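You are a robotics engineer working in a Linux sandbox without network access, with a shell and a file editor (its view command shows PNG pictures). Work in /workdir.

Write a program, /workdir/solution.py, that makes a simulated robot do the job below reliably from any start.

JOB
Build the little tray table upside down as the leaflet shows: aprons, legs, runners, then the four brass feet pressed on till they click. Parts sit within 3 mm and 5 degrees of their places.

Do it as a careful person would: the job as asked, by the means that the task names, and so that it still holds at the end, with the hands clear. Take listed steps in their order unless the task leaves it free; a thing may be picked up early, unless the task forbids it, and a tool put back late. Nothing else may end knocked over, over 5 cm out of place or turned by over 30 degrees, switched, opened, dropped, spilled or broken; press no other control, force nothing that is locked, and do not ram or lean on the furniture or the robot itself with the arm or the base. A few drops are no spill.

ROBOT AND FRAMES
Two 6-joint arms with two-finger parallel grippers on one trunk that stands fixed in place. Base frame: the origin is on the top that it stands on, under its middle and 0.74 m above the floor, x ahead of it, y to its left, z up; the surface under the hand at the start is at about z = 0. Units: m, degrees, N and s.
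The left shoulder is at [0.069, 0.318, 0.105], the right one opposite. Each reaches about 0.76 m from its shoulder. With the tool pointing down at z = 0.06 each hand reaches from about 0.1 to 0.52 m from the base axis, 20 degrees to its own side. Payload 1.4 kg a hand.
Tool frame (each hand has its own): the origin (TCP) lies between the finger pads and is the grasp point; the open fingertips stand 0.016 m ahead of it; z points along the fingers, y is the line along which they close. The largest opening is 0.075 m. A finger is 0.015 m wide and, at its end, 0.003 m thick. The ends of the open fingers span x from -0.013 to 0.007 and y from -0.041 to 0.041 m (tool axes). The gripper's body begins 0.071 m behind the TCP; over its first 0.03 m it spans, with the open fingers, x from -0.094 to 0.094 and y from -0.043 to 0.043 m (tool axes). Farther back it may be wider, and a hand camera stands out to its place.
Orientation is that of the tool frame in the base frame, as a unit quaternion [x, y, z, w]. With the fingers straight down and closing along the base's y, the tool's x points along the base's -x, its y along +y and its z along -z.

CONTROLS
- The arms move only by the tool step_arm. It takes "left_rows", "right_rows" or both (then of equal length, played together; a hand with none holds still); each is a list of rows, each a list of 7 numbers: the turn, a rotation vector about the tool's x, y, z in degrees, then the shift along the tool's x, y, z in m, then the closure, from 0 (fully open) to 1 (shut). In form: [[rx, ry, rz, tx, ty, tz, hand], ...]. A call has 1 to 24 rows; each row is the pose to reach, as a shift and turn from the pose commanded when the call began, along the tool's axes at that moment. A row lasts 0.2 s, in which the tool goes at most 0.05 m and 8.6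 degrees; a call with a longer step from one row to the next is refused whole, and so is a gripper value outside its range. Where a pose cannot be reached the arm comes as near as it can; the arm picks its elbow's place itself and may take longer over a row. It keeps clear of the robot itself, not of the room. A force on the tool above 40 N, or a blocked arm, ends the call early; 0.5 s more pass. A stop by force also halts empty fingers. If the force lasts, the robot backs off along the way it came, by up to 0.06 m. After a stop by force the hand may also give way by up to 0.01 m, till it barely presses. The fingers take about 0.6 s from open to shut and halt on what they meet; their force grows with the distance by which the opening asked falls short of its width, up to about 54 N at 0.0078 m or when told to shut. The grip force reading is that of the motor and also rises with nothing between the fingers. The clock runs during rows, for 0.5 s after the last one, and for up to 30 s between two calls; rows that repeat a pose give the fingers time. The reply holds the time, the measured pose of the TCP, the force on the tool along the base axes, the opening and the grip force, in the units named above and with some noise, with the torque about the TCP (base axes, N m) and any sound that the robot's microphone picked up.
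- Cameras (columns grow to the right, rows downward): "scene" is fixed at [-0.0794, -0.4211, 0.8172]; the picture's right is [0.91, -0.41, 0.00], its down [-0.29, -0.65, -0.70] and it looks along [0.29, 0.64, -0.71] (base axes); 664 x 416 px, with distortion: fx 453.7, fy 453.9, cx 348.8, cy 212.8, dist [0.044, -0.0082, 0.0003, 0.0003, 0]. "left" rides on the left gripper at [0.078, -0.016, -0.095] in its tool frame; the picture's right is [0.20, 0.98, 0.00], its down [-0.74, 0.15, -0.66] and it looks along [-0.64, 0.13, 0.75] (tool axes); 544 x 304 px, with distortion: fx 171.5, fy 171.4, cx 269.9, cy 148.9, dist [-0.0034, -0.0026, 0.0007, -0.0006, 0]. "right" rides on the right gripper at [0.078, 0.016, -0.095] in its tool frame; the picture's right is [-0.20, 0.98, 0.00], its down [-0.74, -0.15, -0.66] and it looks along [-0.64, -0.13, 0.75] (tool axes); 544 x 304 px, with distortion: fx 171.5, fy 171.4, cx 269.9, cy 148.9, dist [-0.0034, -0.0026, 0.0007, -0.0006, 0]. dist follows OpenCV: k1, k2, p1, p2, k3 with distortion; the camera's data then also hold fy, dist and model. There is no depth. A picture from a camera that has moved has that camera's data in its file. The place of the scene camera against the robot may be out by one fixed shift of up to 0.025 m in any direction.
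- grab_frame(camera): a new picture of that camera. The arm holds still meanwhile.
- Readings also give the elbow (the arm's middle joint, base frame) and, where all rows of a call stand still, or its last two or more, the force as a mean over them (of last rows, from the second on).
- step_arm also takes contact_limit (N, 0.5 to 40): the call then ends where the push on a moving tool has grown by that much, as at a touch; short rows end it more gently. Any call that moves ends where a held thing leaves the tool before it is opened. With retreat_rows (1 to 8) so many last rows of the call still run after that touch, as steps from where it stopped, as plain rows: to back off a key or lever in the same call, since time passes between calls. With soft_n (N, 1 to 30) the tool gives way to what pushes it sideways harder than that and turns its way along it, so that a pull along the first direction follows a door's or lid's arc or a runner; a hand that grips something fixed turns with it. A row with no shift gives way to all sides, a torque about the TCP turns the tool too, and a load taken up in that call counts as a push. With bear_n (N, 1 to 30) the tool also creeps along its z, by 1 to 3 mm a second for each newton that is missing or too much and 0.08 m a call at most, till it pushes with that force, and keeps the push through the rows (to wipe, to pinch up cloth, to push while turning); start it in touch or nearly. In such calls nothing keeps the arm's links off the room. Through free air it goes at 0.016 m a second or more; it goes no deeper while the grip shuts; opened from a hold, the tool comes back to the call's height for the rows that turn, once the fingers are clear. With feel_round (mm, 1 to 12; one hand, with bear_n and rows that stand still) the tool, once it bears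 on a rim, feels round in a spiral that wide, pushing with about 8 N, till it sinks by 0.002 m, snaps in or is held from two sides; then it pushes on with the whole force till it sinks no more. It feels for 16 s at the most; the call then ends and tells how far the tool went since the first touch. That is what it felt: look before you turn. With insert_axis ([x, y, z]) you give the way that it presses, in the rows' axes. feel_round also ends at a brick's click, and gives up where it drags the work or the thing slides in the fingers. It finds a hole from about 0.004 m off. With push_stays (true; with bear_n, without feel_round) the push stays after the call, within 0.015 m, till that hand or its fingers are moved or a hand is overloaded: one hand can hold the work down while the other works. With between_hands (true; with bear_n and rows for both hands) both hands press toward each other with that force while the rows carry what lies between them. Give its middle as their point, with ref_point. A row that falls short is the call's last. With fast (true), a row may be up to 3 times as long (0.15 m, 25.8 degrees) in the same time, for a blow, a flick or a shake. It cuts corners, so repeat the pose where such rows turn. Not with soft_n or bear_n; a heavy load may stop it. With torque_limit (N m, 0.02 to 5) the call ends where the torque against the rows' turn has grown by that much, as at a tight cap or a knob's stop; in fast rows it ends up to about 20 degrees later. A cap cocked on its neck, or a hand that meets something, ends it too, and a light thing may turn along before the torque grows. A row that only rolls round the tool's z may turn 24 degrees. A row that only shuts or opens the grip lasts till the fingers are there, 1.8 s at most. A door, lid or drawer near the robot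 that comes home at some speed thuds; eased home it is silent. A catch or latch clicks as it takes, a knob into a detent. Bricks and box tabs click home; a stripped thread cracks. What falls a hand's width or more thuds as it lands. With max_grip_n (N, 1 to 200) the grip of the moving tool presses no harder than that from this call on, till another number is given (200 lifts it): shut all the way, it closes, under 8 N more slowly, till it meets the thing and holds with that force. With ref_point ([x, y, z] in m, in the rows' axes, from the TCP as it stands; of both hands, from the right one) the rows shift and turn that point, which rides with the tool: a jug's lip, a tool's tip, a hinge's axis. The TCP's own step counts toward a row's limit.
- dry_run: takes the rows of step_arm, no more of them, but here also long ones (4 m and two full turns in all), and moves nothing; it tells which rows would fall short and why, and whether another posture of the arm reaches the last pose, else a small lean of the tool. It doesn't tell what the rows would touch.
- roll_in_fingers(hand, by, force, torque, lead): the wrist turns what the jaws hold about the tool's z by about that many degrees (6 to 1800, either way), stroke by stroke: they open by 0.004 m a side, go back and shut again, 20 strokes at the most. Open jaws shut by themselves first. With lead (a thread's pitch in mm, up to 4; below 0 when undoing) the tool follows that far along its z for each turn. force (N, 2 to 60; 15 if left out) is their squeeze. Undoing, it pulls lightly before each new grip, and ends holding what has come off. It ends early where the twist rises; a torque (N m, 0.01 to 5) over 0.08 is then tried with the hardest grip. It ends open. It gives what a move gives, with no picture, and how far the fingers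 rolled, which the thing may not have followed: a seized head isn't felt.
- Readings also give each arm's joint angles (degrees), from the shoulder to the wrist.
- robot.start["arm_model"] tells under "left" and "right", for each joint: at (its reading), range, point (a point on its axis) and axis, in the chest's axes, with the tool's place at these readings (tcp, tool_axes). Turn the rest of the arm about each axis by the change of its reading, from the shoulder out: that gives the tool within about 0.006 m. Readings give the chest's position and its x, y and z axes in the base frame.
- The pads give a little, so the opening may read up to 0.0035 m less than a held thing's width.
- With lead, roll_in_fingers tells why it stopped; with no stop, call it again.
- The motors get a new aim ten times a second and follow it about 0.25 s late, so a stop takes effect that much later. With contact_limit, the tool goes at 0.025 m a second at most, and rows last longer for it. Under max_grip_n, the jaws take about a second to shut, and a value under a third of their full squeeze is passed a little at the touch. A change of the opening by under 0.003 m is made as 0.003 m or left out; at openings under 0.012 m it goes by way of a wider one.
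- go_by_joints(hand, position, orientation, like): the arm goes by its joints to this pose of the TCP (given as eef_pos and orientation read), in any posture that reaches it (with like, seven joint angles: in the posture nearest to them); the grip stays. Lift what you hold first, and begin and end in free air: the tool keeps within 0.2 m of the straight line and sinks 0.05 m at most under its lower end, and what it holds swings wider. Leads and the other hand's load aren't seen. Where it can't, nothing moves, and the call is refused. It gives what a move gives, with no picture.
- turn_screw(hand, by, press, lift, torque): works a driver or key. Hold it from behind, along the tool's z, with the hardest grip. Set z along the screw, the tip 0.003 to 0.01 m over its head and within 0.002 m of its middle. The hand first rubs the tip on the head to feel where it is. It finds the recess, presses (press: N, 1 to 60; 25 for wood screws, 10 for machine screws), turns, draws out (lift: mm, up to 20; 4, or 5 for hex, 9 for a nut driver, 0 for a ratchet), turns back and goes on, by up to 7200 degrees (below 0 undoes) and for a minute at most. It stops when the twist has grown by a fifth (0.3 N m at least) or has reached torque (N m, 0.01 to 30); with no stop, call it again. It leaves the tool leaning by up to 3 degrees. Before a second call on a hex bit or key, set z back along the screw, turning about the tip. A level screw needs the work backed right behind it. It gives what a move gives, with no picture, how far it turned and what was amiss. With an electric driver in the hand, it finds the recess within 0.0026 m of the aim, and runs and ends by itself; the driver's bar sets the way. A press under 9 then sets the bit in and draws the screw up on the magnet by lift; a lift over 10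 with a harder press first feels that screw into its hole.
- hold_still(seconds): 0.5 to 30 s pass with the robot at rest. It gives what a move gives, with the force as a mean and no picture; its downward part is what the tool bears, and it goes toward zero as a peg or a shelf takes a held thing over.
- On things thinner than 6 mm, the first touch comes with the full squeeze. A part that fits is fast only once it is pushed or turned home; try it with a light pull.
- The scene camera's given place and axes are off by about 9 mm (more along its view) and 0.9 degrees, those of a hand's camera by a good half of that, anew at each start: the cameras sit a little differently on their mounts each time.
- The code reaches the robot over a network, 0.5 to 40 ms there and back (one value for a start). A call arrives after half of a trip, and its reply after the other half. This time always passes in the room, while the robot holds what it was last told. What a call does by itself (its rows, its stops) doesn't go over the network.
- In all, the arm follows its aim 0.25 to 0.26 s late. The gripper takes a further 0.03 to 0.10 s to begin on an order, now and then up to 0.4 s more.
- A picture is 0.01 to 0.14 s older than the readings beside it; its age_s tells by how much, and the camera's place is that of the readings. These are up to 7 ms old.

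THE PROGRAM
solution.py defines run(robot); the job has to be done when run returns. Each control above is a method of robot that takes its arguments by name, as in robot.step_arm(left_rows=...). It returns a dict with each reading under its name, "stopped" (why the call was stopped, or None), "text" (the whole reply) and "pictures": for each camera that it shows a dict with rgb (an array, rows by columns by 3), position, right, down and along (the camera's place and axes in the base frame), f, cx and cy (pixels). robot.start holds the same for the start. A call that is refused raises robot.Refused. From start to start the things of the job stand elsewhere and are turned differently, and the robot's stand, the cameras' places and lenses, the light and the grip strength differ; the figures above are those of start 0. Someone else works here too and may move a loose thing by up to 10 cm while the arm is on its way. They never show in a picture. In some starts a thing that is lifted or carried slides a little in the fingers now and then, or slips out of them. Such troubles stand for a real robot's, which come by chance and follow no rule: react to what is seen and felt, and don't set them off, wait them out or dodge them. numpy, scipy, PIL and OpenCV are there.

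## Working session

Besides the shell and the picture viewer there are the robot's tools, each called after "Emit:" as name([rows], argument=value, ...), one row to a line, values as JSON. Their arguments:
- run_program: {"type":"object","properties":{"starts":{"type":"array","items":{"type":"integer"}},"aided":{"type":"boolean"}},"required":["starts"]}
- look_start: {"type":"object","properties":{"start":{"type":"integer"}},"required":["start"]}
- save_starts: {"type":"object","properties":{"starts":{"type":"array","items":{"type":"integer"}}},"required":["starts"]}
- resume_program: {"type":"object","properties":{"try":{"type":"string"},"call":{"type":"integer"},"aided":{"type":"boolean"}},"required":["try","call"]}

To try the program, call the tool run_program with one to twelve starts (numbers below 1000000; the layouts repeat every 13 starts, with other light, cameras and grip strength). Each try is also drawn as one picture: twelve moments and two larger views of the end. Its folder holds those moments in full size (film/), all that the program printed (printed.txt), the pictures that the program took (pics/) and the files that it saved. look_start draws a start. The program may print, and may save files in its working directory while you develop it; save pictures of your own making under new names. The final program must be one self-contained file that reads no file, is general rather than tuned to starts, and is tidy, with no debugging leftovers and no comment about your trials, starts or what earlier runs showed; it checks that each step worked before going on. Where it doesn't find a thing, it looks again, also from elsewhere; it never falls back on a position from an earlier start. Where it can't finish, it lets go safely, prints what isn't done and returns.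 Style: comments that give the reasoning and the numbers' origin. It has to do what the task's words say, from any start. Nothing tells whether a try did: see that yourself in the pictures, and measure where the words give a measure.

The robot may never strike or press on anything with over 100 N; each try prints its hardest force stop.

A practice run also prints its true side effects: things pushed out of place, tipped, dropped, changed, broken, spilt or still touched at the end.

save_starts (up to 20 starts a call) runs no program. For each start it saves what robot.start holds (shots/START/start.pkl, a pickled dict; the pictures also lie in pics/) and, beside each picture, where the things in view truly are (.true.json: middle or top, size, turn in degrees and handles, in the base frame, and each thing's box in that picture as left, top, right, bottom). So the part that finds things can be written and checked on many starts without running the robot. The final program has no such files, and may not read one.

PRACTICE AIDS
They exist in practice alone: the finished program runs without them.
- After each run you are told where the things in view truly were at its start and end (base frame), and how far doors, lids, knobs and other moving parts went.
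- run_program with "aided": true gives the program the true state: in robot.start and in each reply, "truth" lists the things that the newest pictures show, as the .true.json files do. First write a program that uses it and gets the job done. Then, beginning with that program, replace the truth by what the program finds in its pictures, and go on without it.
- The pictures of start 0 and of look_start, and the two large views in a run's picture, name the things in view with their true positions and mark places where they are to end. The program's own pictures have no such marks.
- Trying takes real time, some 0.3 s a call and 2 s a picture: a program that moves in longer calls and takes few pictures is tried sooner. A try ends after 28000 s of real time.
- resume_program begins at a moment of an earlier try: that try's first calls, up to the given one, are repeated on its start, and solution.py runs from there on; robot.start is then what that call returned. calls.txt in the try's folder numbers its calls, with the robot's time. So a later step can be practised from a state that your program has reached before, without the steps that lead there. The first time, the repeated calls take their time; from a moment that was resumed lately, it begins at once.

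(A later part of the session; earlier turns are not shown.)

View /workdir/runs/026_start70/film.png

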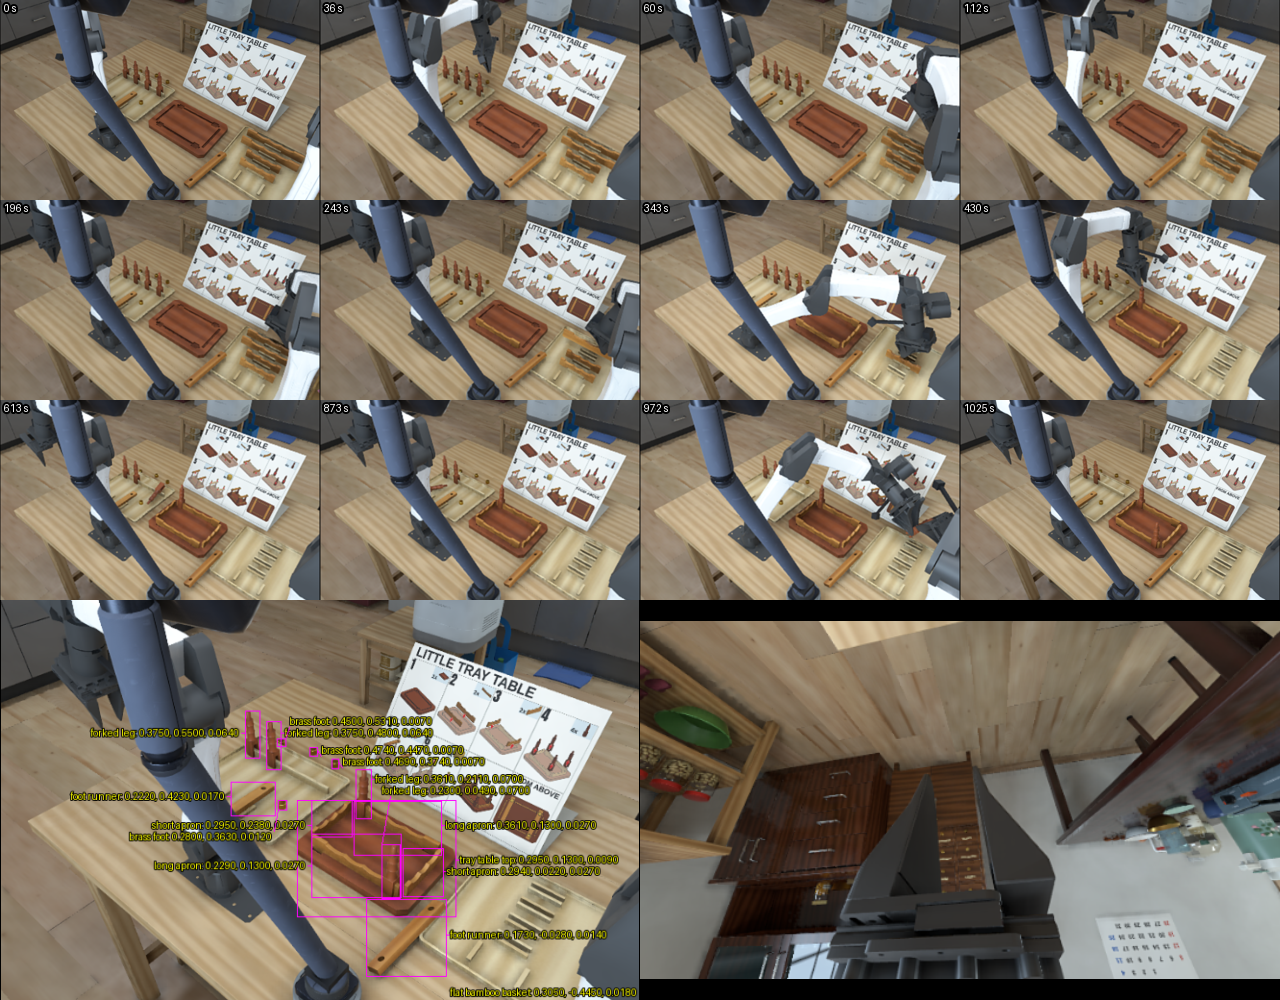

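```bash
cd /workdir; cat src/a_geometry.py src/b_shapes.py
```

```text
"""Build the little tray table upside down: aprons, legs, runners, feet.

The joint readings are off by up to 2 cm while the parts fit to 0.6 mm, so everything is measured
with the hand cameras.  Outline models of the parts are fitted to the pictures, and one Kalman
filter keeps the poses of the parts together with the errors of both arms.  A part is picked by
sight, measured in the fingers, lined up over its place by sight and eased in with a small wiggle.

Units: m, rad.  Poses are 4 x 4 matrices; small changes of a pose are twists (turn, shift).
"""
import contextlib
import copy
import functools
import itertools

import cv2
import numpy as np
from scipy.spatial.transform import Rotation

DEG, MM = np.pi / 180, 1e-3
X, Y, Z = 0, 1, 2
UP = np.array([0.0, 0.0, 1.0])


# ------------------------------------------------------------------------------------ geometry

def turn(axis, angle):
    """The pose(s) turned by angle about a coordinate axis."""
    angle = np.asarray(angle, float)
    T = np.zeros(angle.shape + (4, 4)) + np.eye(4)
    i, j = (axis + 1) % 3, (axis + 2) % 3
    T[..., i, i] = T[..., j, j] = np.cos(angle)
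    T[..., j, i] = np.sin(angle)
    T[..., i, j] = -np.sin(angle)
    return T


def shift(x=0.0, y=0.0, z=0.0):
    """The pose(s) shifted along the coordinate axes."""
    T = np.zeros(np.broadcast(x, y, z).shape + (4, 4)) + np.eye(4)
    T[..., 0, 3], T[..., 1, 3], T[..., 2, 3] = x, y, z
    return T


def inv(T):
    U = T.copy()
    U[..., :3, :3] = np.swapaxes(T[..., :3, :3], -1, -2)
    U[..., :3, 3:] = -U[..., :3, :3] @ T[..., :3, 3:]
    return U


def carry(T, points):
    """Points (n x 3) of a frame, as seen from outside when the frame has the pose(s) T."""
    return points @ np.swapaxes(T[..., :3, :3], -1, -2) + T[..., None, :3, 3]


def delta(twist_):
    T = shift(*twist_[3:])
    T[:3, :3] = cv2.Rodrigues(np.array(twist_[:3], float))[0]
    return T


def twist(T):
    return np.r_[cv2.Rodrigues(np.array(T[:3, :3]))[0].ravel(), T[:3, 3]]


def adjoint(T):
    """Takes a twist in the frame T to the same twist in the outer frame."""
    A = np.zeros((6, 6))
    A[:3, :3] = A[3:, 3:] = T[:3, :3]
    A[3:, :3] = np.cross(T[:3, 3], T[:3, :3].T).T
    return A


def spread(degrees, millimetres):
    """The covariance of a twist with these standard deviations (one or three of each)."""
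    return np.diag(np.r_[np.multiply(degrees, [DEG] * 3), np.multiply(millimetres, [MM] * 3)] ** 2)


def norm(v):
    return np.linalg.norm(v, axis=-1)


def unit(v):
    return v / (norm(v)[..., None] + 1e-12)


def ramp(value, low, high):
    return np.clip((value - low) / (high - low), 0, 1)


def grid(*axes):
    """All combinations of the given values, one to a row."""
    return np.stack(np.meshgrid(*axes, indexing="ij"), -1).reshape(-1, len(axes)).astype(float)


class Boxes:
    """Boxes in space, each a pose and its three half sizes."""

    def __init__(self, boxes):
        self.boxes = boxes
        self.into = inv(np.array([pose for pose, _ in boxes]).reshape(-1, 4, 4))
        self.half = np.array([half for _, half in boxes]).reshape(-1, 1, 3)

    def distance(self, points):
        """From each box (first axis) to each point; below zero inside it."""
        d = np.abs(carry(self.into, points.reshape(-1, 3))) - self.half
        x, y, z = np.moveaxis(d, -1, 0)
        outside = np.sqrt(np.maximum(x, 0) ** 2 + np.maximum(y, 0) ** 2 + np.maximum(z, 0) ** 2)
        return (outside + np.minimum(np.maximum(np.maximum(x, y), z), 0)).reshape(len(d), *points.shape[:-1])

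    def near(self, balls, reach):
        """Those of the boxes that may come within reach of these balls (centre and radius)."""
        points = balls.reshape(-1, 4)[:, :3]
        cells = np.unique(np.rint(points / 0.04).astype(np.int16).copy().view("i2,i2,i2")).view(np.int16)
        close = self.distance(cells.reshape(-1, 3) * 0.04).min(1) < reach + 0.035 + balls[..., 3].max()
        return Boxes([box for box, keep in zip(self.boxes, close) if keep])

    def hide(self, eye, points, grow):
        """Which points have a box, grown on all sides, between them and the eye."""
        start = carry(self.into, eye[None])
        way = carry(self.into, points) - start + 1e-12
        a, b = (-self.half - grow - start) / way, (self.half + grow - start) / way
        enter, leave = np.minimum(a, b).max(-1), np.maximum(a, b).min(-1)
        return ((enter < leave) & (enter < 1) & (leave > 0)).any(0)


# ---------------------------------------------------------------------------------- kinematics
# The six joints are counted alike for both arms: swing, shoulder, elbow, wrist pitch, wrist roll
# and spin.  Link lengths and ranges are those of robot.start["arm_model"].

SIDES = {"left": 1, "right": -1}
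UPPER_ARM, FOREARM, WRIST = 0.264, (0.245, 0.06), 0.074
FINGERS_DOWN = turn(Y, np.pi)
FLANGE_TO_TOOL = FINGERS_DOWN @ shift(0.044, 0, 0.1663)
LINKS = [np.eye(4), shift(0.02), shift(z=UPPER_ARM) @ turn(Y, -np.pi / 2),
         shift(FOREARM[0], 0, FOREARM[1]) @ turn(Y, -np.pi / 2), shift(z=-WRIST), np.eye(4)]
JOINT_AXES = [Z, Y, Y, Y, X, Z]
# The ranges, cut down to where the arm is neither stretched nor folded nor pointing backward.
LOWEST = np.array([-115, -55, 37, -86, -70, -116]) * DEG
HIGHEST = np.array([115, 85, 165, 86, 70, 116]) * DEG


def arm_base(side):
    return shift(0.06, 0.3 * SIDES[side], 0.105)


def chain(base, q):
    """The frames of the six joints and of the tool for joint angles q (... x 6)."""
    frames, T = [], base
    for k in range(6):
        T = T @ LINKS[k] @ turn(JOINT_AXES[k], q[..., k])
        frames.append(T)
    return frames + [T @ FLANGE_TO_TOOL]


def solve(base, tool):
    """The joint angles for tool pose(s), elbow up.  Out of reach they are out of range."""
    flange = inv(base) @ tool @ inv(FLANGE_TO_TOOL)
    x, y, z = np.moveaxis(flange[..., :3, 3], -1, 0)
    swing = np.arctan2(y, x)
    R = turn(Z, -swing) @ flange
    pitch = np.arctan2(R[..., 0, 2], R[..., 2, 2])
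    roll = np.arcsin(np.clip(-R[..., 1, 2], -1, 1))
    spin = np.arctan2(R[..., 1, 0], R[..., 1, 1])
    out, up = np.hypot(x, y) - 0.02 + WRIST * np.sin(pitch), z + WRIST * np.cos(pitch)
    d, a, b = np.hypot(out, up), UPPER_ARM, np.hypot(*FOREARM)
    shoulder = np.arctan2(out, up) - np.arccos(np.clip((d * d + a * a - b * b) / (2 * a * d), -1, 1))
    elbow = np.arccos(np.clip((d * d - a * a - b * b) / (2 * a * b), -1, 1)) + np.arctan2(FOREARM[1], FOREARM[0])
    return np.stack([swing, shoulder, elbow, pitch + np.pi - shoulder - elbow, roll, spin], -1)


def joint_twists(frames):
    """The twist (in the base frame, 6 x 6, a column each) that one radian of each joint gives."""
    axes = np.array([T[:3, axis] for T, axis in zip(frames, JOINT_AXES)])
    points = np.array([T[:3, 3] for T in frames[:6]])
    return np.vstack([axes.T, np.cross(points, axes).T])


def weight_torques(frames):
    """What the arm's weight does to each joint (N m); the masses are rough, only the form counts."""
    twists, torques = joint_twists(frames), np.zeros(6)
    for link, kg, point in ((1, 1.3, (0, 0, 0.13)), (2, 1.4, (0.16, 0, 0.04)), (5, 1.0, (0, 0, -0.046))):
        x, y, _ = carry(frames[link], np.array([point]))[0]
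        torques[:link + 1] -= 9.81 * kg * (twists[0] * y - twists[1] * x + twists[5])[:link + 1]
    return torques


# -------------------------------------------------------------------------------------- shapes
# All sizes were measured from close pictures of the parts.  A part's origin is the middle of its
# underside, x runs along it (for a leg, along its slot) and z is up as it will sit in the table.

DARK_WOOD, LIGHT_WOOD, BRASS, BAMBOO, PAPER, RIM, SHADE = range(7)
# How log(red, green, blue) changes on stepping over an edge, out of each of these.
STEP_OFF = np.array([(-0.5, 0.9, 0), (0, -1, 1), (0, -1, 1), (0, -1, 1), (0.5, 0, -1), (-0.6, -0.4, 0), (0.6, 0.4, 0)])
ANY_CHANGE = (0, 0, 0)
PART_TINTS = (DARK_WOOD, LIGHT_WOOD, BRASS)     # the tall legs are found first, before a hand goes low among them


class Shape:
    """A thing's edges as sample points (for fitting) and its bulk as boxes (for hiding and hitting)."""

    def __init__(self, name, tint, step=3 * MM):
        self.name, self.tint, self.colour, self.step = name, tint, STEP_OFF[tint], step
        self.boxes, self.cores = [], []      # cores lie inside it and hide its own far edges
        self.deck = None                     # half length, half width and height of a face that parts stand on
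        self.sharp = np.zeros((0, 5, 3))     # point, direction, the two faces' normals, colour rule
        self.smooth = np.zeros((0, 2))       # radius and height on a round shaft along z

    def box(self, half_x, half_y, low, high, x=0.0, y=0.0):
        self.boxes.append((shift(x, y, (low + high) / 2), (half_x, half_y, (high - low) / 2)))

    @property
    def middle(self):
        return shift(z=max(centre[Z, 3] + half[Z] for centre, half in self.boxes) / 2)

    @property
    def turned_over(self):
        return self.middle @ turn(X, np.pi) @ inv(self.middle)

    def edge(self, a, b, face, other_face, colour=None):
        """A straight edge between two faces.  With a colour rule of its own it is a hollow's rim."""
        a, b = np.array(a, float), np.array(b, float)
        count = max(1, int(norm(b - a) / self.step))
        rule = ANY_CHANGE if colour is None else colour
        rows = [[a + (b - a) * (k + 0.5) / count, unit(b - a), face, other_face, rule] for k in range(count)]
        self.sharp = np.concatenate([self.sharp, rows])

    def loop(self, corners, height, face, hollow=False):
        """The level edges round a polygon that is listed counterclockwise."""
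        corners = [np.array([x, y, height]) for x, y in corners]
        for a, b in zip(corners, corners[1:] + corners[:1]):
            wall = np.cross(unit(b - a), UP)
            self.edge(a, b, face * UP, wall, STEP_OFF[SHADE] if hollow else None)

    def ring(self, radius, height, face, x=0.0, count=16, hollow=False):
        # The sides of a polygon drawn round the circle touch it at their middles.
        angles = np.arange(count) * 2 * np.pi / count
        radius /= np.cos(np.pi / count)
        self.loop(list(zip(x + radius * np.cos(angles), radius * np.sin(angles))), height, face, hollow)

    def posts(self, half_x, half_y, low, high):
        for sx, sy in grid((1, -1), (1, -1)):
            self.edge((sx * half_x, sy * half_y, low), (sx * half_x, sy * half_y, high), (sx, 0, 0), (0, sy, 0))

    def edges(self, eye):
        """Points, directions, outward normals, colour rules and trust of the edges that face the eye."""
        point, along, face, other, rule = np.moveaxis(self.sharp, 1, 0)
        sight = unit(eye - point)
        a, b = (sight * face).sum(1), (sight * other).sum(1)
        rim = rule.any(1)
        front, back = np.maximum(a, b), np.minimum(a, b)
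        # A face seen almost edge-on is too thin for its inner edge to be told from the outer one,
        # and it mirrors the bench, so that the outer one is doubtful too.
        seen = np.where(rim, a > 0.15, (front > 0) & ((back <= 0) | (back > 0.1)))
        trust = np.where(~rim & (front < 0.12), 0.2, 1)[seen]
        outward = np.where(rim[:, None], other, face + other)
        rule = np.where((~rim & (back <= 0))[:, None], self.colour, rule)
        found = [np.stack([point, along, outward, rule], 1)[seen]]
        radius, height = self.smooth.T
        off_axis = np.hypot(eye[X], eye[Y])
        if len(radius) and off_axis > 3 * radius.max():
            for side in (1, -1):
                angle = np.arctan2(eye[Y], eye[X]) + side * np.arccos(radius / off_axis)
                out = np.c_[np.cos(angle), np.sin(angle), 0 * angle]
                found.append(np.stack([out * radius[:, None] + UP * height[:, None],
                                       0 * out + UP, out, 0 * out + self.colour], 1))
        found = np.concatenate(found)
        return *np.moveaxis(found, 1, 0), np.r_[trust, np.ones(len(found) - len(trust))]


def rectangle(half_x, half_y, x=0.0, y=0.0):
    return [(x + half_x, y - half_y), (x + half_x, y + half_y), (x - half_x, y + half_y), (x - half_x, y - half_y)]


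TOP_HEIGHT, GROOVE_DEPTH = 0.018, 0.007
APRON_HEIGHT, LEG_SHOULDER, LEG_HEIGHT, RUNNER_HEIGHT, FOOT_HEIGHT = 0.032, 0.096, 0.117, 0.012, 0.013
LEG_X, LEG_Y, SHORT_APRON_X = 0.082, 0.066, 0.108       # the places in the top's frame


def top_shape():
    shape = Shape("top", DARK_WOOD)
    shape.box(0.13, 0.095, 0, TOP_HEIGHT)
    shape.deck = (0.13, 0.095, TOP_HEIGHT)
    half = [(0.13, -0.08), (0.13, 0.08), (0.115, 0.095), (-0.115, 0.095)]
    outline = half + [(-x, -y) for x, y in half]
    shape.loop(outline, TOP_HEIGHT, 1)
    groove, pocket = 0.0046, 0.0117
    near, far = LEG_X - pocket, LEG_X + pocket
    half = [(near, -groove), (near, -pocket), (far, -pocket), (far, -groove), (0.1006, -groove)]
    half += [(x, -y) for x, y in half[::-1]]
    for side in (1, -1):
        shape.loop([(s * x, s * y + side * LEG_Y) for s in (1, -1) for x, y in half], TOP_HEIGHT, 1, hollow=True)
        shape.loop(rectangle(groove, 0.0586, x=side * SHORT_APRON_X), TOP_HEIGHT, 1, hollow=True)
    return shape


def apron_shape(name, half_length, scallop):
    """A board whose upper edge has three scallops of that length between two flat ends."""
    shape, half = Shape(name, LIGHT_WOOD, 2.5 * MM), 0.004
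    shape.box(half_length, half, 0, APRON_HEIGHT)
    shape.loop(rectangle(half_length, half), 0, -1)
    shape.posts(half_length, half, 0, APRON_HEIGHT)
    x = np.arange(0.5, 15.1) / 10
    profile = np.c_[x * scallop, 0.028 - np.where(x < 0.5, 0.006, 0.004) * np.abs(np.cos(np.pi * x))]
    profile = np.r_[profile, [(1.5 * scallop + 0.002, APRON_HEIGHT), (half_length, APRON_HEIGHT)]]
    for end in (1, -1):
        for (xa, za), (xb, zb) in zip(profile, profile[1:]):
            for side in (1, -1):
                shape.edge((end * xa, side * half, za), (end * xb, side * half, zb),
                           unit(np.array([end * (za - zb), 0, xb - xa])), (0, side, 0))
        for x, face in ((half_length, (end, 0, 0)), (profile[-2, 0], (-0.9 * end, 0, 0.45))):
            shape.edge((end * x, -half, APRON_HEIGHT), (end * x, half, APRON_HEIGHT), UP, face)
        shape.cores.append((shift(end * (half_length + profile[-2, 0]) / 2, 0, 0.016),
                            ((half_length - profile[-2, 0]) / 2 - MM, half - MM / 2, 0.015)))
    return shape


def leg_shape():
    shape, half, slot, block = Shape("leg", DARK_WOOD, 2.5 * MM), 0.011, 0.0046, 0.043
    shape.box(half, half, 0, block)
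    shape.box(0.009, 0.009, block, LEG_SHOULDER)
    shape.box(0.005, 0.005, LEG_SHOULDER, LEG_HEIGHT)
    shape.cores = [(shift(z=z) @ turn(Z, angle), (r, r, h)) for angle in np.array([0, 30, 60]) * DEG
                   for z, r, h in ((0.069, 0.006, 0.026), (0.105, 0.003, 0.0105))]
    shape.posts(half, half, 0, block)
    shape.loop(rectangle(half, half), block, 1)
    for side in (1, -1):
        shape.edge((-half, side * half, 0), (half, side * half, 0), -UP, (0, side, 0))
        for end in (1, -1):
            x, y = end * half, side * slot
            shape.edge((x, y, 0), (x, side * half, 0), -UP, (end, 0, 0))
            shape.edge((x, y, 0), (x, y, 0.032), (end, 0, 0), (0, -side, 0))
    shape.ring(0.009, LEG_SHOULDER, 1)
    shape.ring(0.0042, LEG_HEIGHT - 0.0006, 1, count=10)        # the middle of the peg's chamfer
    shape.smooth = np.array([(0.009, z * MM) for z in (50, 53, 56, 59, 69, 72, 75, 78, 88, 91, 93)]
                            + [(0.0048, z * MM) for z in range(99, 115, 2)])
    return shape


def runner_shape():
    shape = Shape("runner", LIGHT_WOOD)
    shape.box(0.088, 0.012, 0, RUNNER_HEIGHT)
    shape.posts(0.088, 0.012, 0, RUNNER_HEIGHT)
    for height, face in ((0, -1), (RUNNER_HEIGHT, 1)):
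        shape.loop(rectangle(0.088, 0.012), height, face)
        for end in (1, -1):
            shape.ring(0.0058, height, face, x=end * LEG_Y, count=20, hollow=True)
    return shape


def foot_shape():
    shape = Shape("foot", BRASS)
    shape.box(0.009, 0.009, 0, FOOT_HEIGHT)
    shape.ring(0.009, 0, -1, count=24)
    shape.ring(0.0086, FOOT_HEIGHT - 0.0004, 1, count=24)       # the middle of the rounded edge
    shape.ring(0.005, 0, -1, count=12, hollow=True)
    shape.smooth = np.array([(0.009, z * MM) for z in (1.5, 3.5, 5.5, 7.5, 9.5)])
    return shape


def tray_shape(name, half_length, racks):
    """A rim, two bearers for a runner, and racks; each is half length, half width, height, x and y."""
    shape = Shape(name, RIM, 6 * MM)
    shape.deck = (half_length, 0.128, 0.005)
    bars = [bar for side in (1, -1) for bar in ((half_length, 0.002, 0.013, 0, side * 0.128),
                                                (0.002, 0.128, 0.013, side * half_length, 0),
                                                (0.004, 0.022, 0.013, side * 0.04, -0.09))]
    for half_x, half_y, height, x, y in bars + racks:
        shape.box(half_x, half_y, 0, height, x, y)
        # Its top is lighter than its sides; the rim's rounded corners are left out.
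        ends = [half - 0.01 * (half > 0.1) for half in (half_x, half_y)]
        shape.loop(rectangle(*ends, x, y)[::-1], height, 1, hollow=True)
    return shape


def leaflet_shape():
    """A tent of card whose faces lean by 20 degrees.  The origin is 3 cm behind the foot of its front."""
    shape = Shape("leaflet", PAPER, 10 * MM)
    shape.box(0.21, 0.03, 0, MM)
    front = shift(y=-0.03) @ turn(X, -20 * DEG)
    shape.boxes += [(front @ shift(0, 0.04, 0.141), (0.21, 0.04, 0.141)), (shift(y=0.12), (0.21, 0.1, 0.14))]
    corners = carry(front, np.array([(-0.21, 0, 0.282), (-0.21, 0, 0), (0.21, 0, 0), (0.21, 0, 0.282)]))
    for a, b in zip(corners, corners[1:]):
        shape.edge(a, b, -front[:3, Y], front[:3, Y] + 0.01 * np.cross(front[:3, Y], unit(b - a)))
    return shape


def basket_shape():
    """The basket with its heap of cloth, which is only in the way."""
    shape = Shape("basket", BAMBOO)
    shape.box(0.125, 0.125, 0, 0.035)
    shape.box(0.09, 0.09, 0, 0.07)
    return shape


def fingers_shape(width):
    """The outline of the open fingers as the hand's own camera sees it, in the tool frame."""
    shape = Shape("fingers", SHADE)
    outer = [(5.8, 3.05, 14.8), (5.9, 7.7, -11.6), (5.8, 21.3, -43.9)]
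    inner = [(2.0, 0.1, 16.1), (-5.6, 0.2, 16.0), (-18.4, 0.1, 1.5), (-55.9, 2.7, -39.5)]
    for side, (line, out) in itertools.product((1, -1), ((outer, 1), (inner, -1))):
        line = (np.array(line) * MM + (0, width / 2, 0)) * (1, side, 1)
        for a, b in zip(line, line[1:]):
            shape.edge(a, b, (1, 0, 0), (0, side * out, 0), STEP_OFF[SHADE])
    return shape


def gripper_hulls(width):
    """Convex pieces that together cover the gripper in its camera's picture."""
    tip = [(6, 0, 16), (6, 3, 16), (-6, 0, 16), (-6, 3, 16)]
    knee = [(6, 0, -12), (6, 8, -12), (-31, 0, -12)]
    root = [(6, 0, -48), (6, 24, -48), (6, 24, -69), (6, 0, -69), (-83, 2, -69)]
    hulls = [grid((-0.09, 0.007), (-0.05, 0.05), (-0.0605, -0.11))]
    for side, piece in itertools.product((1, -1), (tip + knee, knee + root)):
        hulls.append((np.array(piece) * MM + (0, width / 2, 0)) * (1, side, 1))
    return hulls


TOP, LEG, RUNNER, FOOT = top_shape(), leg_shape(), runner_shape(), foot_shape()
# A fallen leg may lie on the top, which has its colour, so any edge counts for it.
FALLEN_LEG = copy.copy(LEG)
FALLEN_LEG.colour = ANY_CHANGE
LEAFLET, BASKET = leaflet_shape(), basket_shape()
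LEG_TRAY = tray_shape("leg tray", 0.143, [(0.128, 0.004, 0.023, 0, 0.065)])
APRON_TRAY = tray_shape("apron tray", 0.123, [(0.03, 0.003, 0.015, 0, slot + side) for slot, side in
                                              grid((-0.04, 0.005, 0.05, 0.095), (0.0075, -0.0075))])
LONG_APRON, SHORT_APRON = apron_shape("long apron", 0.1, 0.0427), apron_shape("short apron", 0.058, 0.028)
```

```bash
cd /workdir; cat src/c_vision.py; grep -n "note(" src/*.py | cut -c1-110; awk 'length>120' src/*.py | grep -v "note(" | wc -l
```

```text
# ------------------------------------------------------------------------------ fitting outlines

EDGE_STEP = 0.08        # a step in log colour that is as likely an edge as grain
EDGE_ERROR = 0.6        # px; well above the scatter of single points, since neighbours err alike


def chroma(rgb):
    """Log of red over green, of green over blue, and of green."""
    log = np.log(rgb + 8)
    return np.stack([log[..., 0] - log[..., 1], log[..., 1] - log[..., 2], log[..., 1]], -1)


class View:
    """A hand camera's picture, with the joint angles and the opening at which it was taken."""

    def __init__(self, picture, arm, width):
        self.arm, self.width = arm, width
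        self.lens = (picture["f"], picture["fy"], picture["cx"], picture["cy"], *picture["dist"][:4])
        self.q = solve(arm_base(arm.side), camera_pose(picture) @ inv(arm.nominal_mount))
        self.rgb = cv2.GaussianBlur(np.asarray(picture["rgb"], np.float32), (0, 0), 0.6)
        self.open = np.zeros(self.rgb.shape[:2], np.uint8)
        self.open[2:-2, 2:-2] = 1

    def mask_gripper(self):
        covered = np.zeros_like(self.open)
        for hull in gripper_hulls(self.width):
            pixels = self.project(carry(inv(self.arm.mount()), hull))
            cv2.fillConvexPoly(covered, cv2.convexHull(np.rint(pixels).astype(np.int32)), 1)
        self.open[cv2.dilate(covered, np.ones((5, 5))) > 0] = 0

    def project(self, points):
        f, fy, cx, cy, k1, k2, p1, p2 = self.lens
        depth = np.maximum(points[..., 2], 1e-3)
        x, y = points[..., 0] / depth, points[..., 1] / depth
        r = np.minimum(x * x + y * y, 4)
        radial = 1 + k1 * r + k2 * r * r
        return np.stack([f * (x * radial + 2 * p1 * x * y + p2 * (r + 2 * x * x)) + cx,
                         fy * (y * radial + p1 * (r + 2 * y * y) + 2 * p2 * x * y) + cy], -1)

    def shows(self, pixels):
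        rows, columns = self.open.shape
        return self.open[np.clip(pixels[..., 1] + 0.5, 0, rows - 1).astype(int),
                         np.clip(pixels[..., 0] + 0.5, 0, columns - 1).astype(int)] > 0

    def colours(self, pixels):
        return cv2.remap(self.rgb, pixels.astype(np.float32), None, cv2.INTER_LINEAR,
                         borderMode=cv2.BORDER_REPLICATE)

    def tints(self):
        """How much each pixel looks like dark wood, light wood, brass, bamboo, paper and a rim, from 0 to 1.

        Colours are taken relative to the bench, which cancels the camera's cast.  As (u, v) the first
        five then measure about (0.32, 0.1), (0.15, 0.27), (0.13, 0.6), (0.04, 0.22) and (-0.12, -0.22).
        The trays have nearly the bench's colour, but their rims show as fine light lines.
        """
        u, v, light = np.moveaxis(chroma(self.rgb) - self.arm.bench_colour, -1, 0)
        red = ramp(u - 0.6 * v, 0.06, 0.18)
        return np.stack([red * ramp(v, -0.3, -0.15),
                         ramp(u + 0.6 * v, 0.08, 0.22) * ramp(u - 0.3 * v, 0, 0.04) * (1 - red),
                         ramp(v - 1.7 * u, 0.1, 0.3) * ramp(v, 0.2, 0.45),
                         ramp(v - 1.7 * u, 0.05, 0.12) * ramp(v, 0.08, 0.16),
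                         ramp(-v, 0.08, 0.18) * ramp(-u, 0, 0.06) * ramp(light, -0.3, 0),
                         ramp(light - cv2.GaussianBlur(light, (0, 0), 2), 0, 0.1) * ramp(-u, -0.08, -0.02)], -1).astype(np.float16)

    def roughness(self):
        """Fine detail within dark wood, from 0 to 1.  Only that sets a leg off from the smooth top."""
        light = np.log(self.rgb[..., 0] + self.rgb[..., 1] + 8)
        detail = np.abs(cv2.GaussianBlur(light, (0, 0), 0.7) - cv2.GaussianBlur(light, (0, 0), 1.6))
        within = cv2.erode(np.uint8(self.tints[..., DARK_WOOD] > 0.1), np.ones((5, 5)))
        return np.float16(within * cv2.GaussianBlur(ramp(detail, 0.005, 0.02), (0, 0), 1))


def camera_pose(picture):
    u, _, v = np.linalg.svd(np.array([picture["right"], picture["down"], picture["along"]]).T)
    T = shift(*picture["position"])
    T[:3, :3] = u @ v
    return T


class Outline:
    """A shape's edge points as they fall in a view when it has the pose T in the camera's frame."""

    def __init__(self, view, shape, T, hiders):
        eye = inv(T)[:3, 3]
        point, along, outward, rule, trust = shape.edges(eye)
        seen = carry(T, point)
        pixel = view.project(seen)
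        keep = (seen[:, 2] > 0.02) & view.shows(pixel) & ~hiders.hide(np.zeros(3), seen, 1.8 * MM)
        keep &= ~Boxes(shape.cores).hide(eye, point, 0)
        point, along, outward, seen = point[keep], along[keep], outward[keep], seen[keep]
        self.view, self.pixel, self.rule, self.trust = view, pixel[keep], rule[keep], trust[keep]
        rate = np.stack([view.project(seen + T[:3, k] * 1e-5) - self.pixel for k in range(3)], -1) * 1e5
        normal = unit(np.einsum("nij,nj->ni", rate, along))[:, ::-1] * (1, -1)
        slope = np.einsum("ni,nij->nj", normal, rate)
        sign = np.where((slope * outward).sum(1) < 0, -1, 1)[:, None]
        self.normal = normal * sign
        self.jacobian = np.c_[np.cross(point, slope), slope] * sign     # px outward for a twist

    def __len__(self):
        return len(self.pixel)

    def scan(self, reach):
        """Across each point: offsets in half pixels, colours there, edge strength, and what is in sight."""
        offsets = np.arange(-reach - 1, reach + 1.01, 0.5)
        pixels = self.pixel[:, None] + self.normal[:, None] * offsets[:, None]
        aside = self.normal[:, None, ::-1] * (1, -1)
        colour = sum(self.view.colours(pixels + k * aside) for k in (-1, 0, 1)) / 3
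        log = np.log(colour + 8)
        step = log[:, 4:] - log[:, :-4]
        # An edge that isn't of the expected colour still counts a little: glare hides colours.
        ruled = self.rule.any(1)[:, None]
        strength = np.maximum(np.einsum("nsk,nk->ns", step, self.rule), norm(step) * np.where(ruled, 0.1, 0.3))
        return offsets[2:-2], colour, strength, self.view.shows(pixels[:, 2:-2])

    def nearest_edges(self, reach):
        """The offset to the best edge within reach of each point, to a fraction of a pixel, and its weight."""
        offsets, colour, strength, _ = self.scan(reach + 1)
        # Blur is symmetric in light, not in grey levels; the power 1.5 leaves the least bias.
        light = colour ** 1.5
        change, mean = light[:, 3:-1] - light[:, 1:-3], unit(light.mean(1))[:, None]
        # A soft shadow beside an edge changes only the brightness, so a change of hue counts more.
        slope = norm(change - 0.6 * (change * mean).sum(-1, keepdims=True) * mean)
        strength = strength * peaks(slope)
        best = np.clip((strength * np.exp(-(offsets / reach) ** 2)).argmax(1), 1, len(offsets) - 2)
        rows = np.arange(len(self))
        before, at, after = (slope[rows, best + k] for k in (-1, 0, 1))
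        between = np.clip((before - after) / (2 * (before - 2 * at + after) - 1e-9), -0.6, 0.6)
        return offsets[best] + 0.5 * between, belief(strength[rows, best])


def peaks(values):
    found = np.zeros(values.shape, bool)
    found[:, 1:-1] = (values[:, 1:-1] >= values[:, 2:]) & (values[:, 1:-1] > values[:, :-2])
    return found


def belief(strength):
    return strength ** 2 / (strength ** 2 + EDGE_STEP ** 2)


def search(outlines, expected, cov, rng):
    """The twist that lays most of the outlines on edges, by hill climbing from many draws of the prior."""
    J, information = np.vstack([outline.jacobian for outline in outlines]), np.linalg.inv(cov)
    reach = int(np.clip(3 * np.sqrt(np.median(((J @ cov) * J).sum(1))) + 3, 4, 45))
    (offsets, *_), _, strength, in_sight = zip(*(outline.scan(reach) for outline in outlines))
    strength, in_sight = np.vstack(strength), np.vstack(in_sight)
    strength = strength * peaks(strength) * in_sight
    best, trust = np.argsort(-strength, 1)[:, :8], np.concatenate([outline.trust for outline in outlines])
    weight, place = belief(np.take_along_axis(strength, best, 1)) * trust[:, None], offsets[best]
    draws = expected + rng.standard_normal((160, 6)) @ np.linalg.cholesky(cov).T
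    draws[0] = 0
    products, rows = (J[:, :, None] * J[:, None]).reshape(-1, 36), np.arange(len(J))
    for blur in [b for b in (4, 2, 1) if b <= reach / 2]:
        pull = weight[:, None] * np.exp(-0.5 * ((offsets[:, None] - place[:, None]) / blur) ** 2)
        goal, pull = np.take_along_axis(place, pull.argmax(2), 1), pull.max(2)
        pull[:, [0, -1]] = 0
        for step in range(5):
            at = np.clip(np.rint((draws @ J.T + reach) * 2), 0, 4 * reach).astype(int)
            w = pull[rows, at] * 0.3 / blur ** 2
            if step < 4:
                pulled = (w * goal[rows, at]) @ J + information @ expected
                draws = np.linalg.solve((w @ products).reshape(-1, 6, 6) + information, pulled[..., None])[..., 0]
        off = draws - expected
        score = 0.3 * (pull[rows, at] + 0.3 * ~in_sight[rows, at]).sum(1) - 0.5 * ((off @ information) * off).sum(1)
        draws = draws[np.argsort(-score)[:len(draws) // 2]]
    return draws[0]


class Fit:
    """A shape fitted to a view, starting from the pose expected in the camera's frame and its covariance."""

    FEWEST_POINTS = 12

    def __init__(self, view, shape, expected, cov, hiders):
        self.pose, self.points, self.quality, self.surprise, self.merit = expected, 0, 0.0, 0.0, 0.0
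        cov = cov + spread(0.01, 0.01)
        rng, information = np.random.default_rng(0), np.linalg.inv(cov)
        for reach in (None, None, None, 2, 2, 1.5):
            outline = Outline(view, shape, self.pose, hiders)
            if len(outline) < self.FEWEST_POINTS:
                return
            J, back = outline.jacobian, twist(inv(self.pose) @ expected)
            if reach is None:
                if np.median(((J @ cov) * J).sum(1)) > 0.5 ** 2:
                    self.pose = self.pose @ delta(search([outline], back, cov, rng))
                continue
            offset, weight = outline.nearest_edges(reach)
            x = np.zeros(6)
            for tolerance in (0.6 * reach, 0.4 * reach, 0.5, 0.4):
                w = weight * outline.trust / (1 + ((offset - J @ x) / tolerance) ** 2) ** 2 / EDGE_ERROR ** 2
                self.information = (J.T * w) @ J
                x = np.linalg.solve(self.information + information, (J.T * w) @ offset + information @ back)
            self.pose = self.pose @ delta(x)
        self.outline, self.support = outline, weight * (np.abs(offset - J @ x) < 0.8)
        # Edges within a thing show only where the light happens to set them off, so they count less.
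        self.points = len(outline)
        self.quality = np.average(self.support, weights=np.where(outline.rule.any(1), 1, 0.25) * outline.trust)
        self.change = twist(inv(expected) @ self.pose)
        self.surprise = np.sqrt(self.change @ information @ self.change)
        self.merit = self.quality - 0.005 * self.surprise ** 2
src/f_finding.py:243:        note("fallen", shape.name, spot[:3, 3] / MM, " ".join("%.0f/%.2f" % (t.score(self
src/f_finding.py:270:                note("hole", face - hole, facing, norm(T[:3, 3]))
src/f_finding.py:309:                note("found", best.shape.name, best.pose[:3, 3] / MM, best.pose[Z, :3] * 
src/h_work.py:115:            note("SLID", fit.change * SC, fit.quality) if fit.good and np.any(fit.extra) els
src/h_work.py:139:        note("check", part.shape.name, fit.points, fit.quality, fit.good, tint / (area + 1),
src/h_work.py:227:        note("stand", " ".join("%.2f" % t.quality for t in trials))
src/h_work.py:462:            note("over part", miss / MM)
src/h_work.py:474:            note("at part", miss / MM)
src/h_work.py:548:                note("peg", leans[-1] / MM)
src/h_work.py:558:        note("lowered", twist(self.offset(arm.held, place)) * SC)
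src/h_work.py:579:                note("seen", attempt, twist(self.offset(part, place @ aside)) * SC)
src/h_work.py:588:            note("down", twist(self.offset(part, place)) * SC, height / MM)
src/h_work.py:607:            note("released", twist(self.offset(part, place)) * SC, self.seat(kind, part) is 
src/h_work.py:637:        note("shoved", newtons, (arm.pose - tools[0])[:3, 3] / MM, way / MM, arm.reply[arm.s
src/h_work.py:662:            note("press", newtons, lean / MM, (arm.pose - tool)[Z, 3] / MM, arm.reply[arm.si
src/h_work.py:683:            note("put", twist(inv(move.goal) @ part.pose) * SC)
src/h_work.py:716:        note("MOVE", kind.shape.name, move.arm.side, "held" if move.arm.held else "", move.p
src/h_work.py:747:                note("SETBACK", error)
28
```

```bash
cd /workdir; cp -r src dev/src026; awk 'length>120 && !/note\(/ {print FILENAME":"FNR":"length": "$0}' src/*.py; env | grep -i thread; grep -n "\.share\|\.support\|\.outline\b\|top_fit\|\.reply\|\.boxes = \|self.boxes\b" src/*.py | cut -c1-140; which flake8 pylint ruff pycodestyle
```

```text
src/c_vision.py:64:131:                          ramp(light - cv2.GaussianBlur(light, (0, 0), 2), 0, 0.1) * ramp(-u, -0.08, -0.02)], -1).astype(np.float16)
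src/d_filter.py:208:126:         return inv(camera) @ thing.pose, self.filter.rows(*blocks, (arm, -into @ columns)) + into @ self.rows(thing.parent, 1)
src/e_motion.py:131:122:         self.lag = self.lag + np.clip(self.q - self.sent - self.lag, -3 * STICTION, 3 * STICTION) / (self.lag_looks + 0.3)
src/e_motion.py:224:122:         return np.minimum(self.slacks(true - self.errors[self.OFFSET]).min(-1), (HIGHEST - np.abs(true))[..., 3:].min(-1))
src/e_motion.py:246:125:         return [(shift(*ball[:3]), [0.9 * ball[3]] * 3) for ball in self.balls(q, load=False) if self.held or ball[3] > 0.02]
src/f_finding.py:28:124:                + [patch for s in (1, -1) for patch in ((0, s * LEG_Y, 0.104, 0.008), (s * SHORT_APRON_X, 0, 0.008, 0.062))])
src/f_finding.py:160:123:             answer = cv2.filter2D(layer, -1, inside / inside.sum() - around / around.sum(), borderType=cv2.BORDER_CONSTANT)
src/f_finding.py:293:122:         trials = [Trial(self, hint.shape, hint.pose, KNOWN_TURN, hinted=True) for hint in hints if wanted.get(hint.shape)]
src/g_plan.py:48:138:         Kind(FOOT, shift(x, y, runner_level + RUNNER_HEIGHT), peg - RUNNER_HEIGHT, 0.018, [(2.5, 6, 0, 0), (3.5, 2.5, 0, 2.5)], turns=24)]
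src/g_plan.py:95:127:         frame, heading, angle, depth, gap = grid(range(len(frames)), (0, np.pi), range(-180, 180, 5), (8, 5, 2.5, 1), (6, 3)).T
src/g_plan.py:98:127:         dislike = np.interp(np.abs(angle), angles, costs) + 10 * np.exp(-depth / 3) + 6 - gap + 7 * (1 + down) + 10 * roll ** 2
src/h_work.py:114:127:             fit = self.scene.observe(view, arm.held, into @ SLIDE @ into.T if may_slide else None, only_moves=not measure_held)
src/h_work.py:172:123:                     ring = arm_base(arm.side) @ turn(Z, side * swing * DEG) @ shift(radii, 0, 0.135 if arm.held else 0.075)
src/h_work.py:225:125:             trials = [Trial(survey, LEG, pose @ turn(Y, lean * DEG), spread((0.5, 2, 1), 1)) for lean in (0, -9, 9, -16, 16)]
src/h_work.py:291:128:         return strain(arm, tools, lift, widths, Boxes([*also, *self.obstacles(skip, self.held)])) + 4 * (apart < 1).sum(-1) ** 3
src/h_work.py:304:129:             return [(place, putting(arm, self.top.pose @ place, grasps, kind.entry + HOVER)) for place in self.free_places(kind)]
src/h_work.py:316:121:             grasps, takes = kind.turns[:, None] @ inv(self.held.local), {(self.held.parent, self.held): np.zeros((1, 1))}
src/h_work.py:318:123:             grasps, takes = kind.grasps, {(arm, part): taking(arm, part.pose, part) for arm in self.arms for part in parts}
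src/h_work.py:347:123:         """Ways to get a part that can't be pinched into the open: pushed from behind or, less surely, drawn by its top."""
src/h_work.py:374:125:                 yield Move(costs.min() + onward + doubt, arm, part, inv(part.pose) @ tools[costs.argmin()], None, None, goal)
src/h_work.py:403:125:             bulk = [(pose, np.add(half, min(0.4 * half[X], 0.012))) for pose, half in giver.bulk(giver.joints_for(tools[k]))]
src/h_work.py:404:136:             take = self.effort(taker, goals[k] @ kind.grasps, kind.openings, lift=0.05, also=bulk) + kind.dislike + np.minimum(home, 15)
src/h_work.py:419:140:         spots, crowding = (spots[usable] @ turn(Z, np.arange(0, 360, 30) * DEG)[:, None]).reshape(-1, 4, 4), np.tile(0.1 / free[usable], 12)
src/h_work.py:421:127:         points = np.vstack([part.shape.sharp[:, 0], carry(inv(part.local), grid((-0.007, 0.007), (0,), (FINGERTIP + 0.002,)))])
src/h_work.py:425:137:         dislikes = 10 + np.where(tilts < 2 * DEG, 0, np.maximum(tilts / DEG - 24, 3) / 3 if part.shape is FOOT else 30 + heights / 0.002)
src/h_work.py:432:121:                 if part.shape is FOOT and tilts[k] > 45 * DEG:      # it will have to be taken again, from its closed end
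src/h_work.py:584:127:                 self.shake_through(arm, kind, place, np.linspace(level - 0.005, 0 if foot else -0.004, 6 + int(level / 0.003)))
src/h_work.py:766:121:         missing = [f"{len(self.free_places(kind))} x {kind.shape.name}" for kind in self.kinds if self.free_places(kind)]
src/a_geometry.py:100:        self.boxes = boxes
src/a_geometry.py:116:        return Boxes([box for box, keep in zip(self.boxes, close) if keep])
src/b_shapes.py:17:        self.boxes, self.cores = [], []      # cores lie inside it and hide its own far edges
src/b_shapes.py:23:        self.boxes.append((shift(x, y, (low + high) / 2), (half_x, half_y, (high - low) / 2)))
src/b_shapes.py:27:        return shift(z=max(centre[Z, 3] + half[Z] for centre, half in self.boxes) / 2)
src/c_vision.py:196:        self.outline, self.support = outline, weight * (np.abs(offset - J @ x) < 0.8)
src/c_vision.py:199:        self.quality = np.average(self.support, weights=np.where(outline.rule.any(1), 1, 0.25) * outline.trust)
src/e_motion.py:100:        self.reply = reply
src/e_motion.py:118:            self.snapped |= any(sound in str(self.reply.get("heard")) for sound in ("snap", "click"))
src/e_motion.py:120:            if self.reply["stopped"] or "out of reach" in self.reply["text"]:
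src/e_motion.py:121:                if not self.reply["stopped"]:
src/e_motion.py:126:                raise Trouble(f"the {self.side} arm stopped short ({self.reply['stopped'] or 'out of reach'})")
src/e_motion.py:152:                                              like=self.reply[self.side + "_joint angles"]))
src/e_motion.py:153:            self.sent_known = not self.reply["stopped"]
src/f_finding.py:110:        self.share = tint / area
src/f_finding.py:214:            return len(self.outline(view, thing)) / (norm(self.scene.expect(view, thing)[0][:3, 3]) + 0.1) ** 2
src/f_finding.py:236:                outlines = [outline for view in views if len(outline := self.outline(view, thing))]
src/f_finding.py:309:                note("found", best.shape.name, best.pose[:3, 3] / MM, best.pose[Z, :3] * 10, best.quality, best.share, 
src/h_work.py:111:        view.top_fit = self.scene.observe(view, self.top, TOP_NUDGE, quality=0.45)
src/h_work.py:539:        if view.top_fit.points > 40 and view.top_fit.quality < 0.28:      # in glare 0.45, at a wrong place under 0.2
src/h_work.py:637:        note("shoved", newtons, (arm.pose - tools[0])[:3, 3] / MM, way / MM, arm.reply[arm.side + "_ft_force"])
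src/h_work.py:662:            note("press", newtons, lean / MM, (arm.pose - tool)[Z, 3] / MM, arm.reply[arm.side + "_ft_force"], arm.snappedwhich: no flake8 in (/usr/local/sbin:/usr/local/bin:/usr/sbin:/usr/bin:/sbin:/bin)
which: no pylint in (/usr/local/sbin:/usr/local/bin:/usr/sbin:/usr/bin:/sbin:/bin)
which: no ruff in (/usr/local/sbin:/usr/local/bin:/usr/sbin:/usr/bin:/sbin:/bin)
which: no pycodestyle in (/usr/local/sbin:/usr/local/bin:/usr/sbin:/usr/bin:/sbin:/bin)
```

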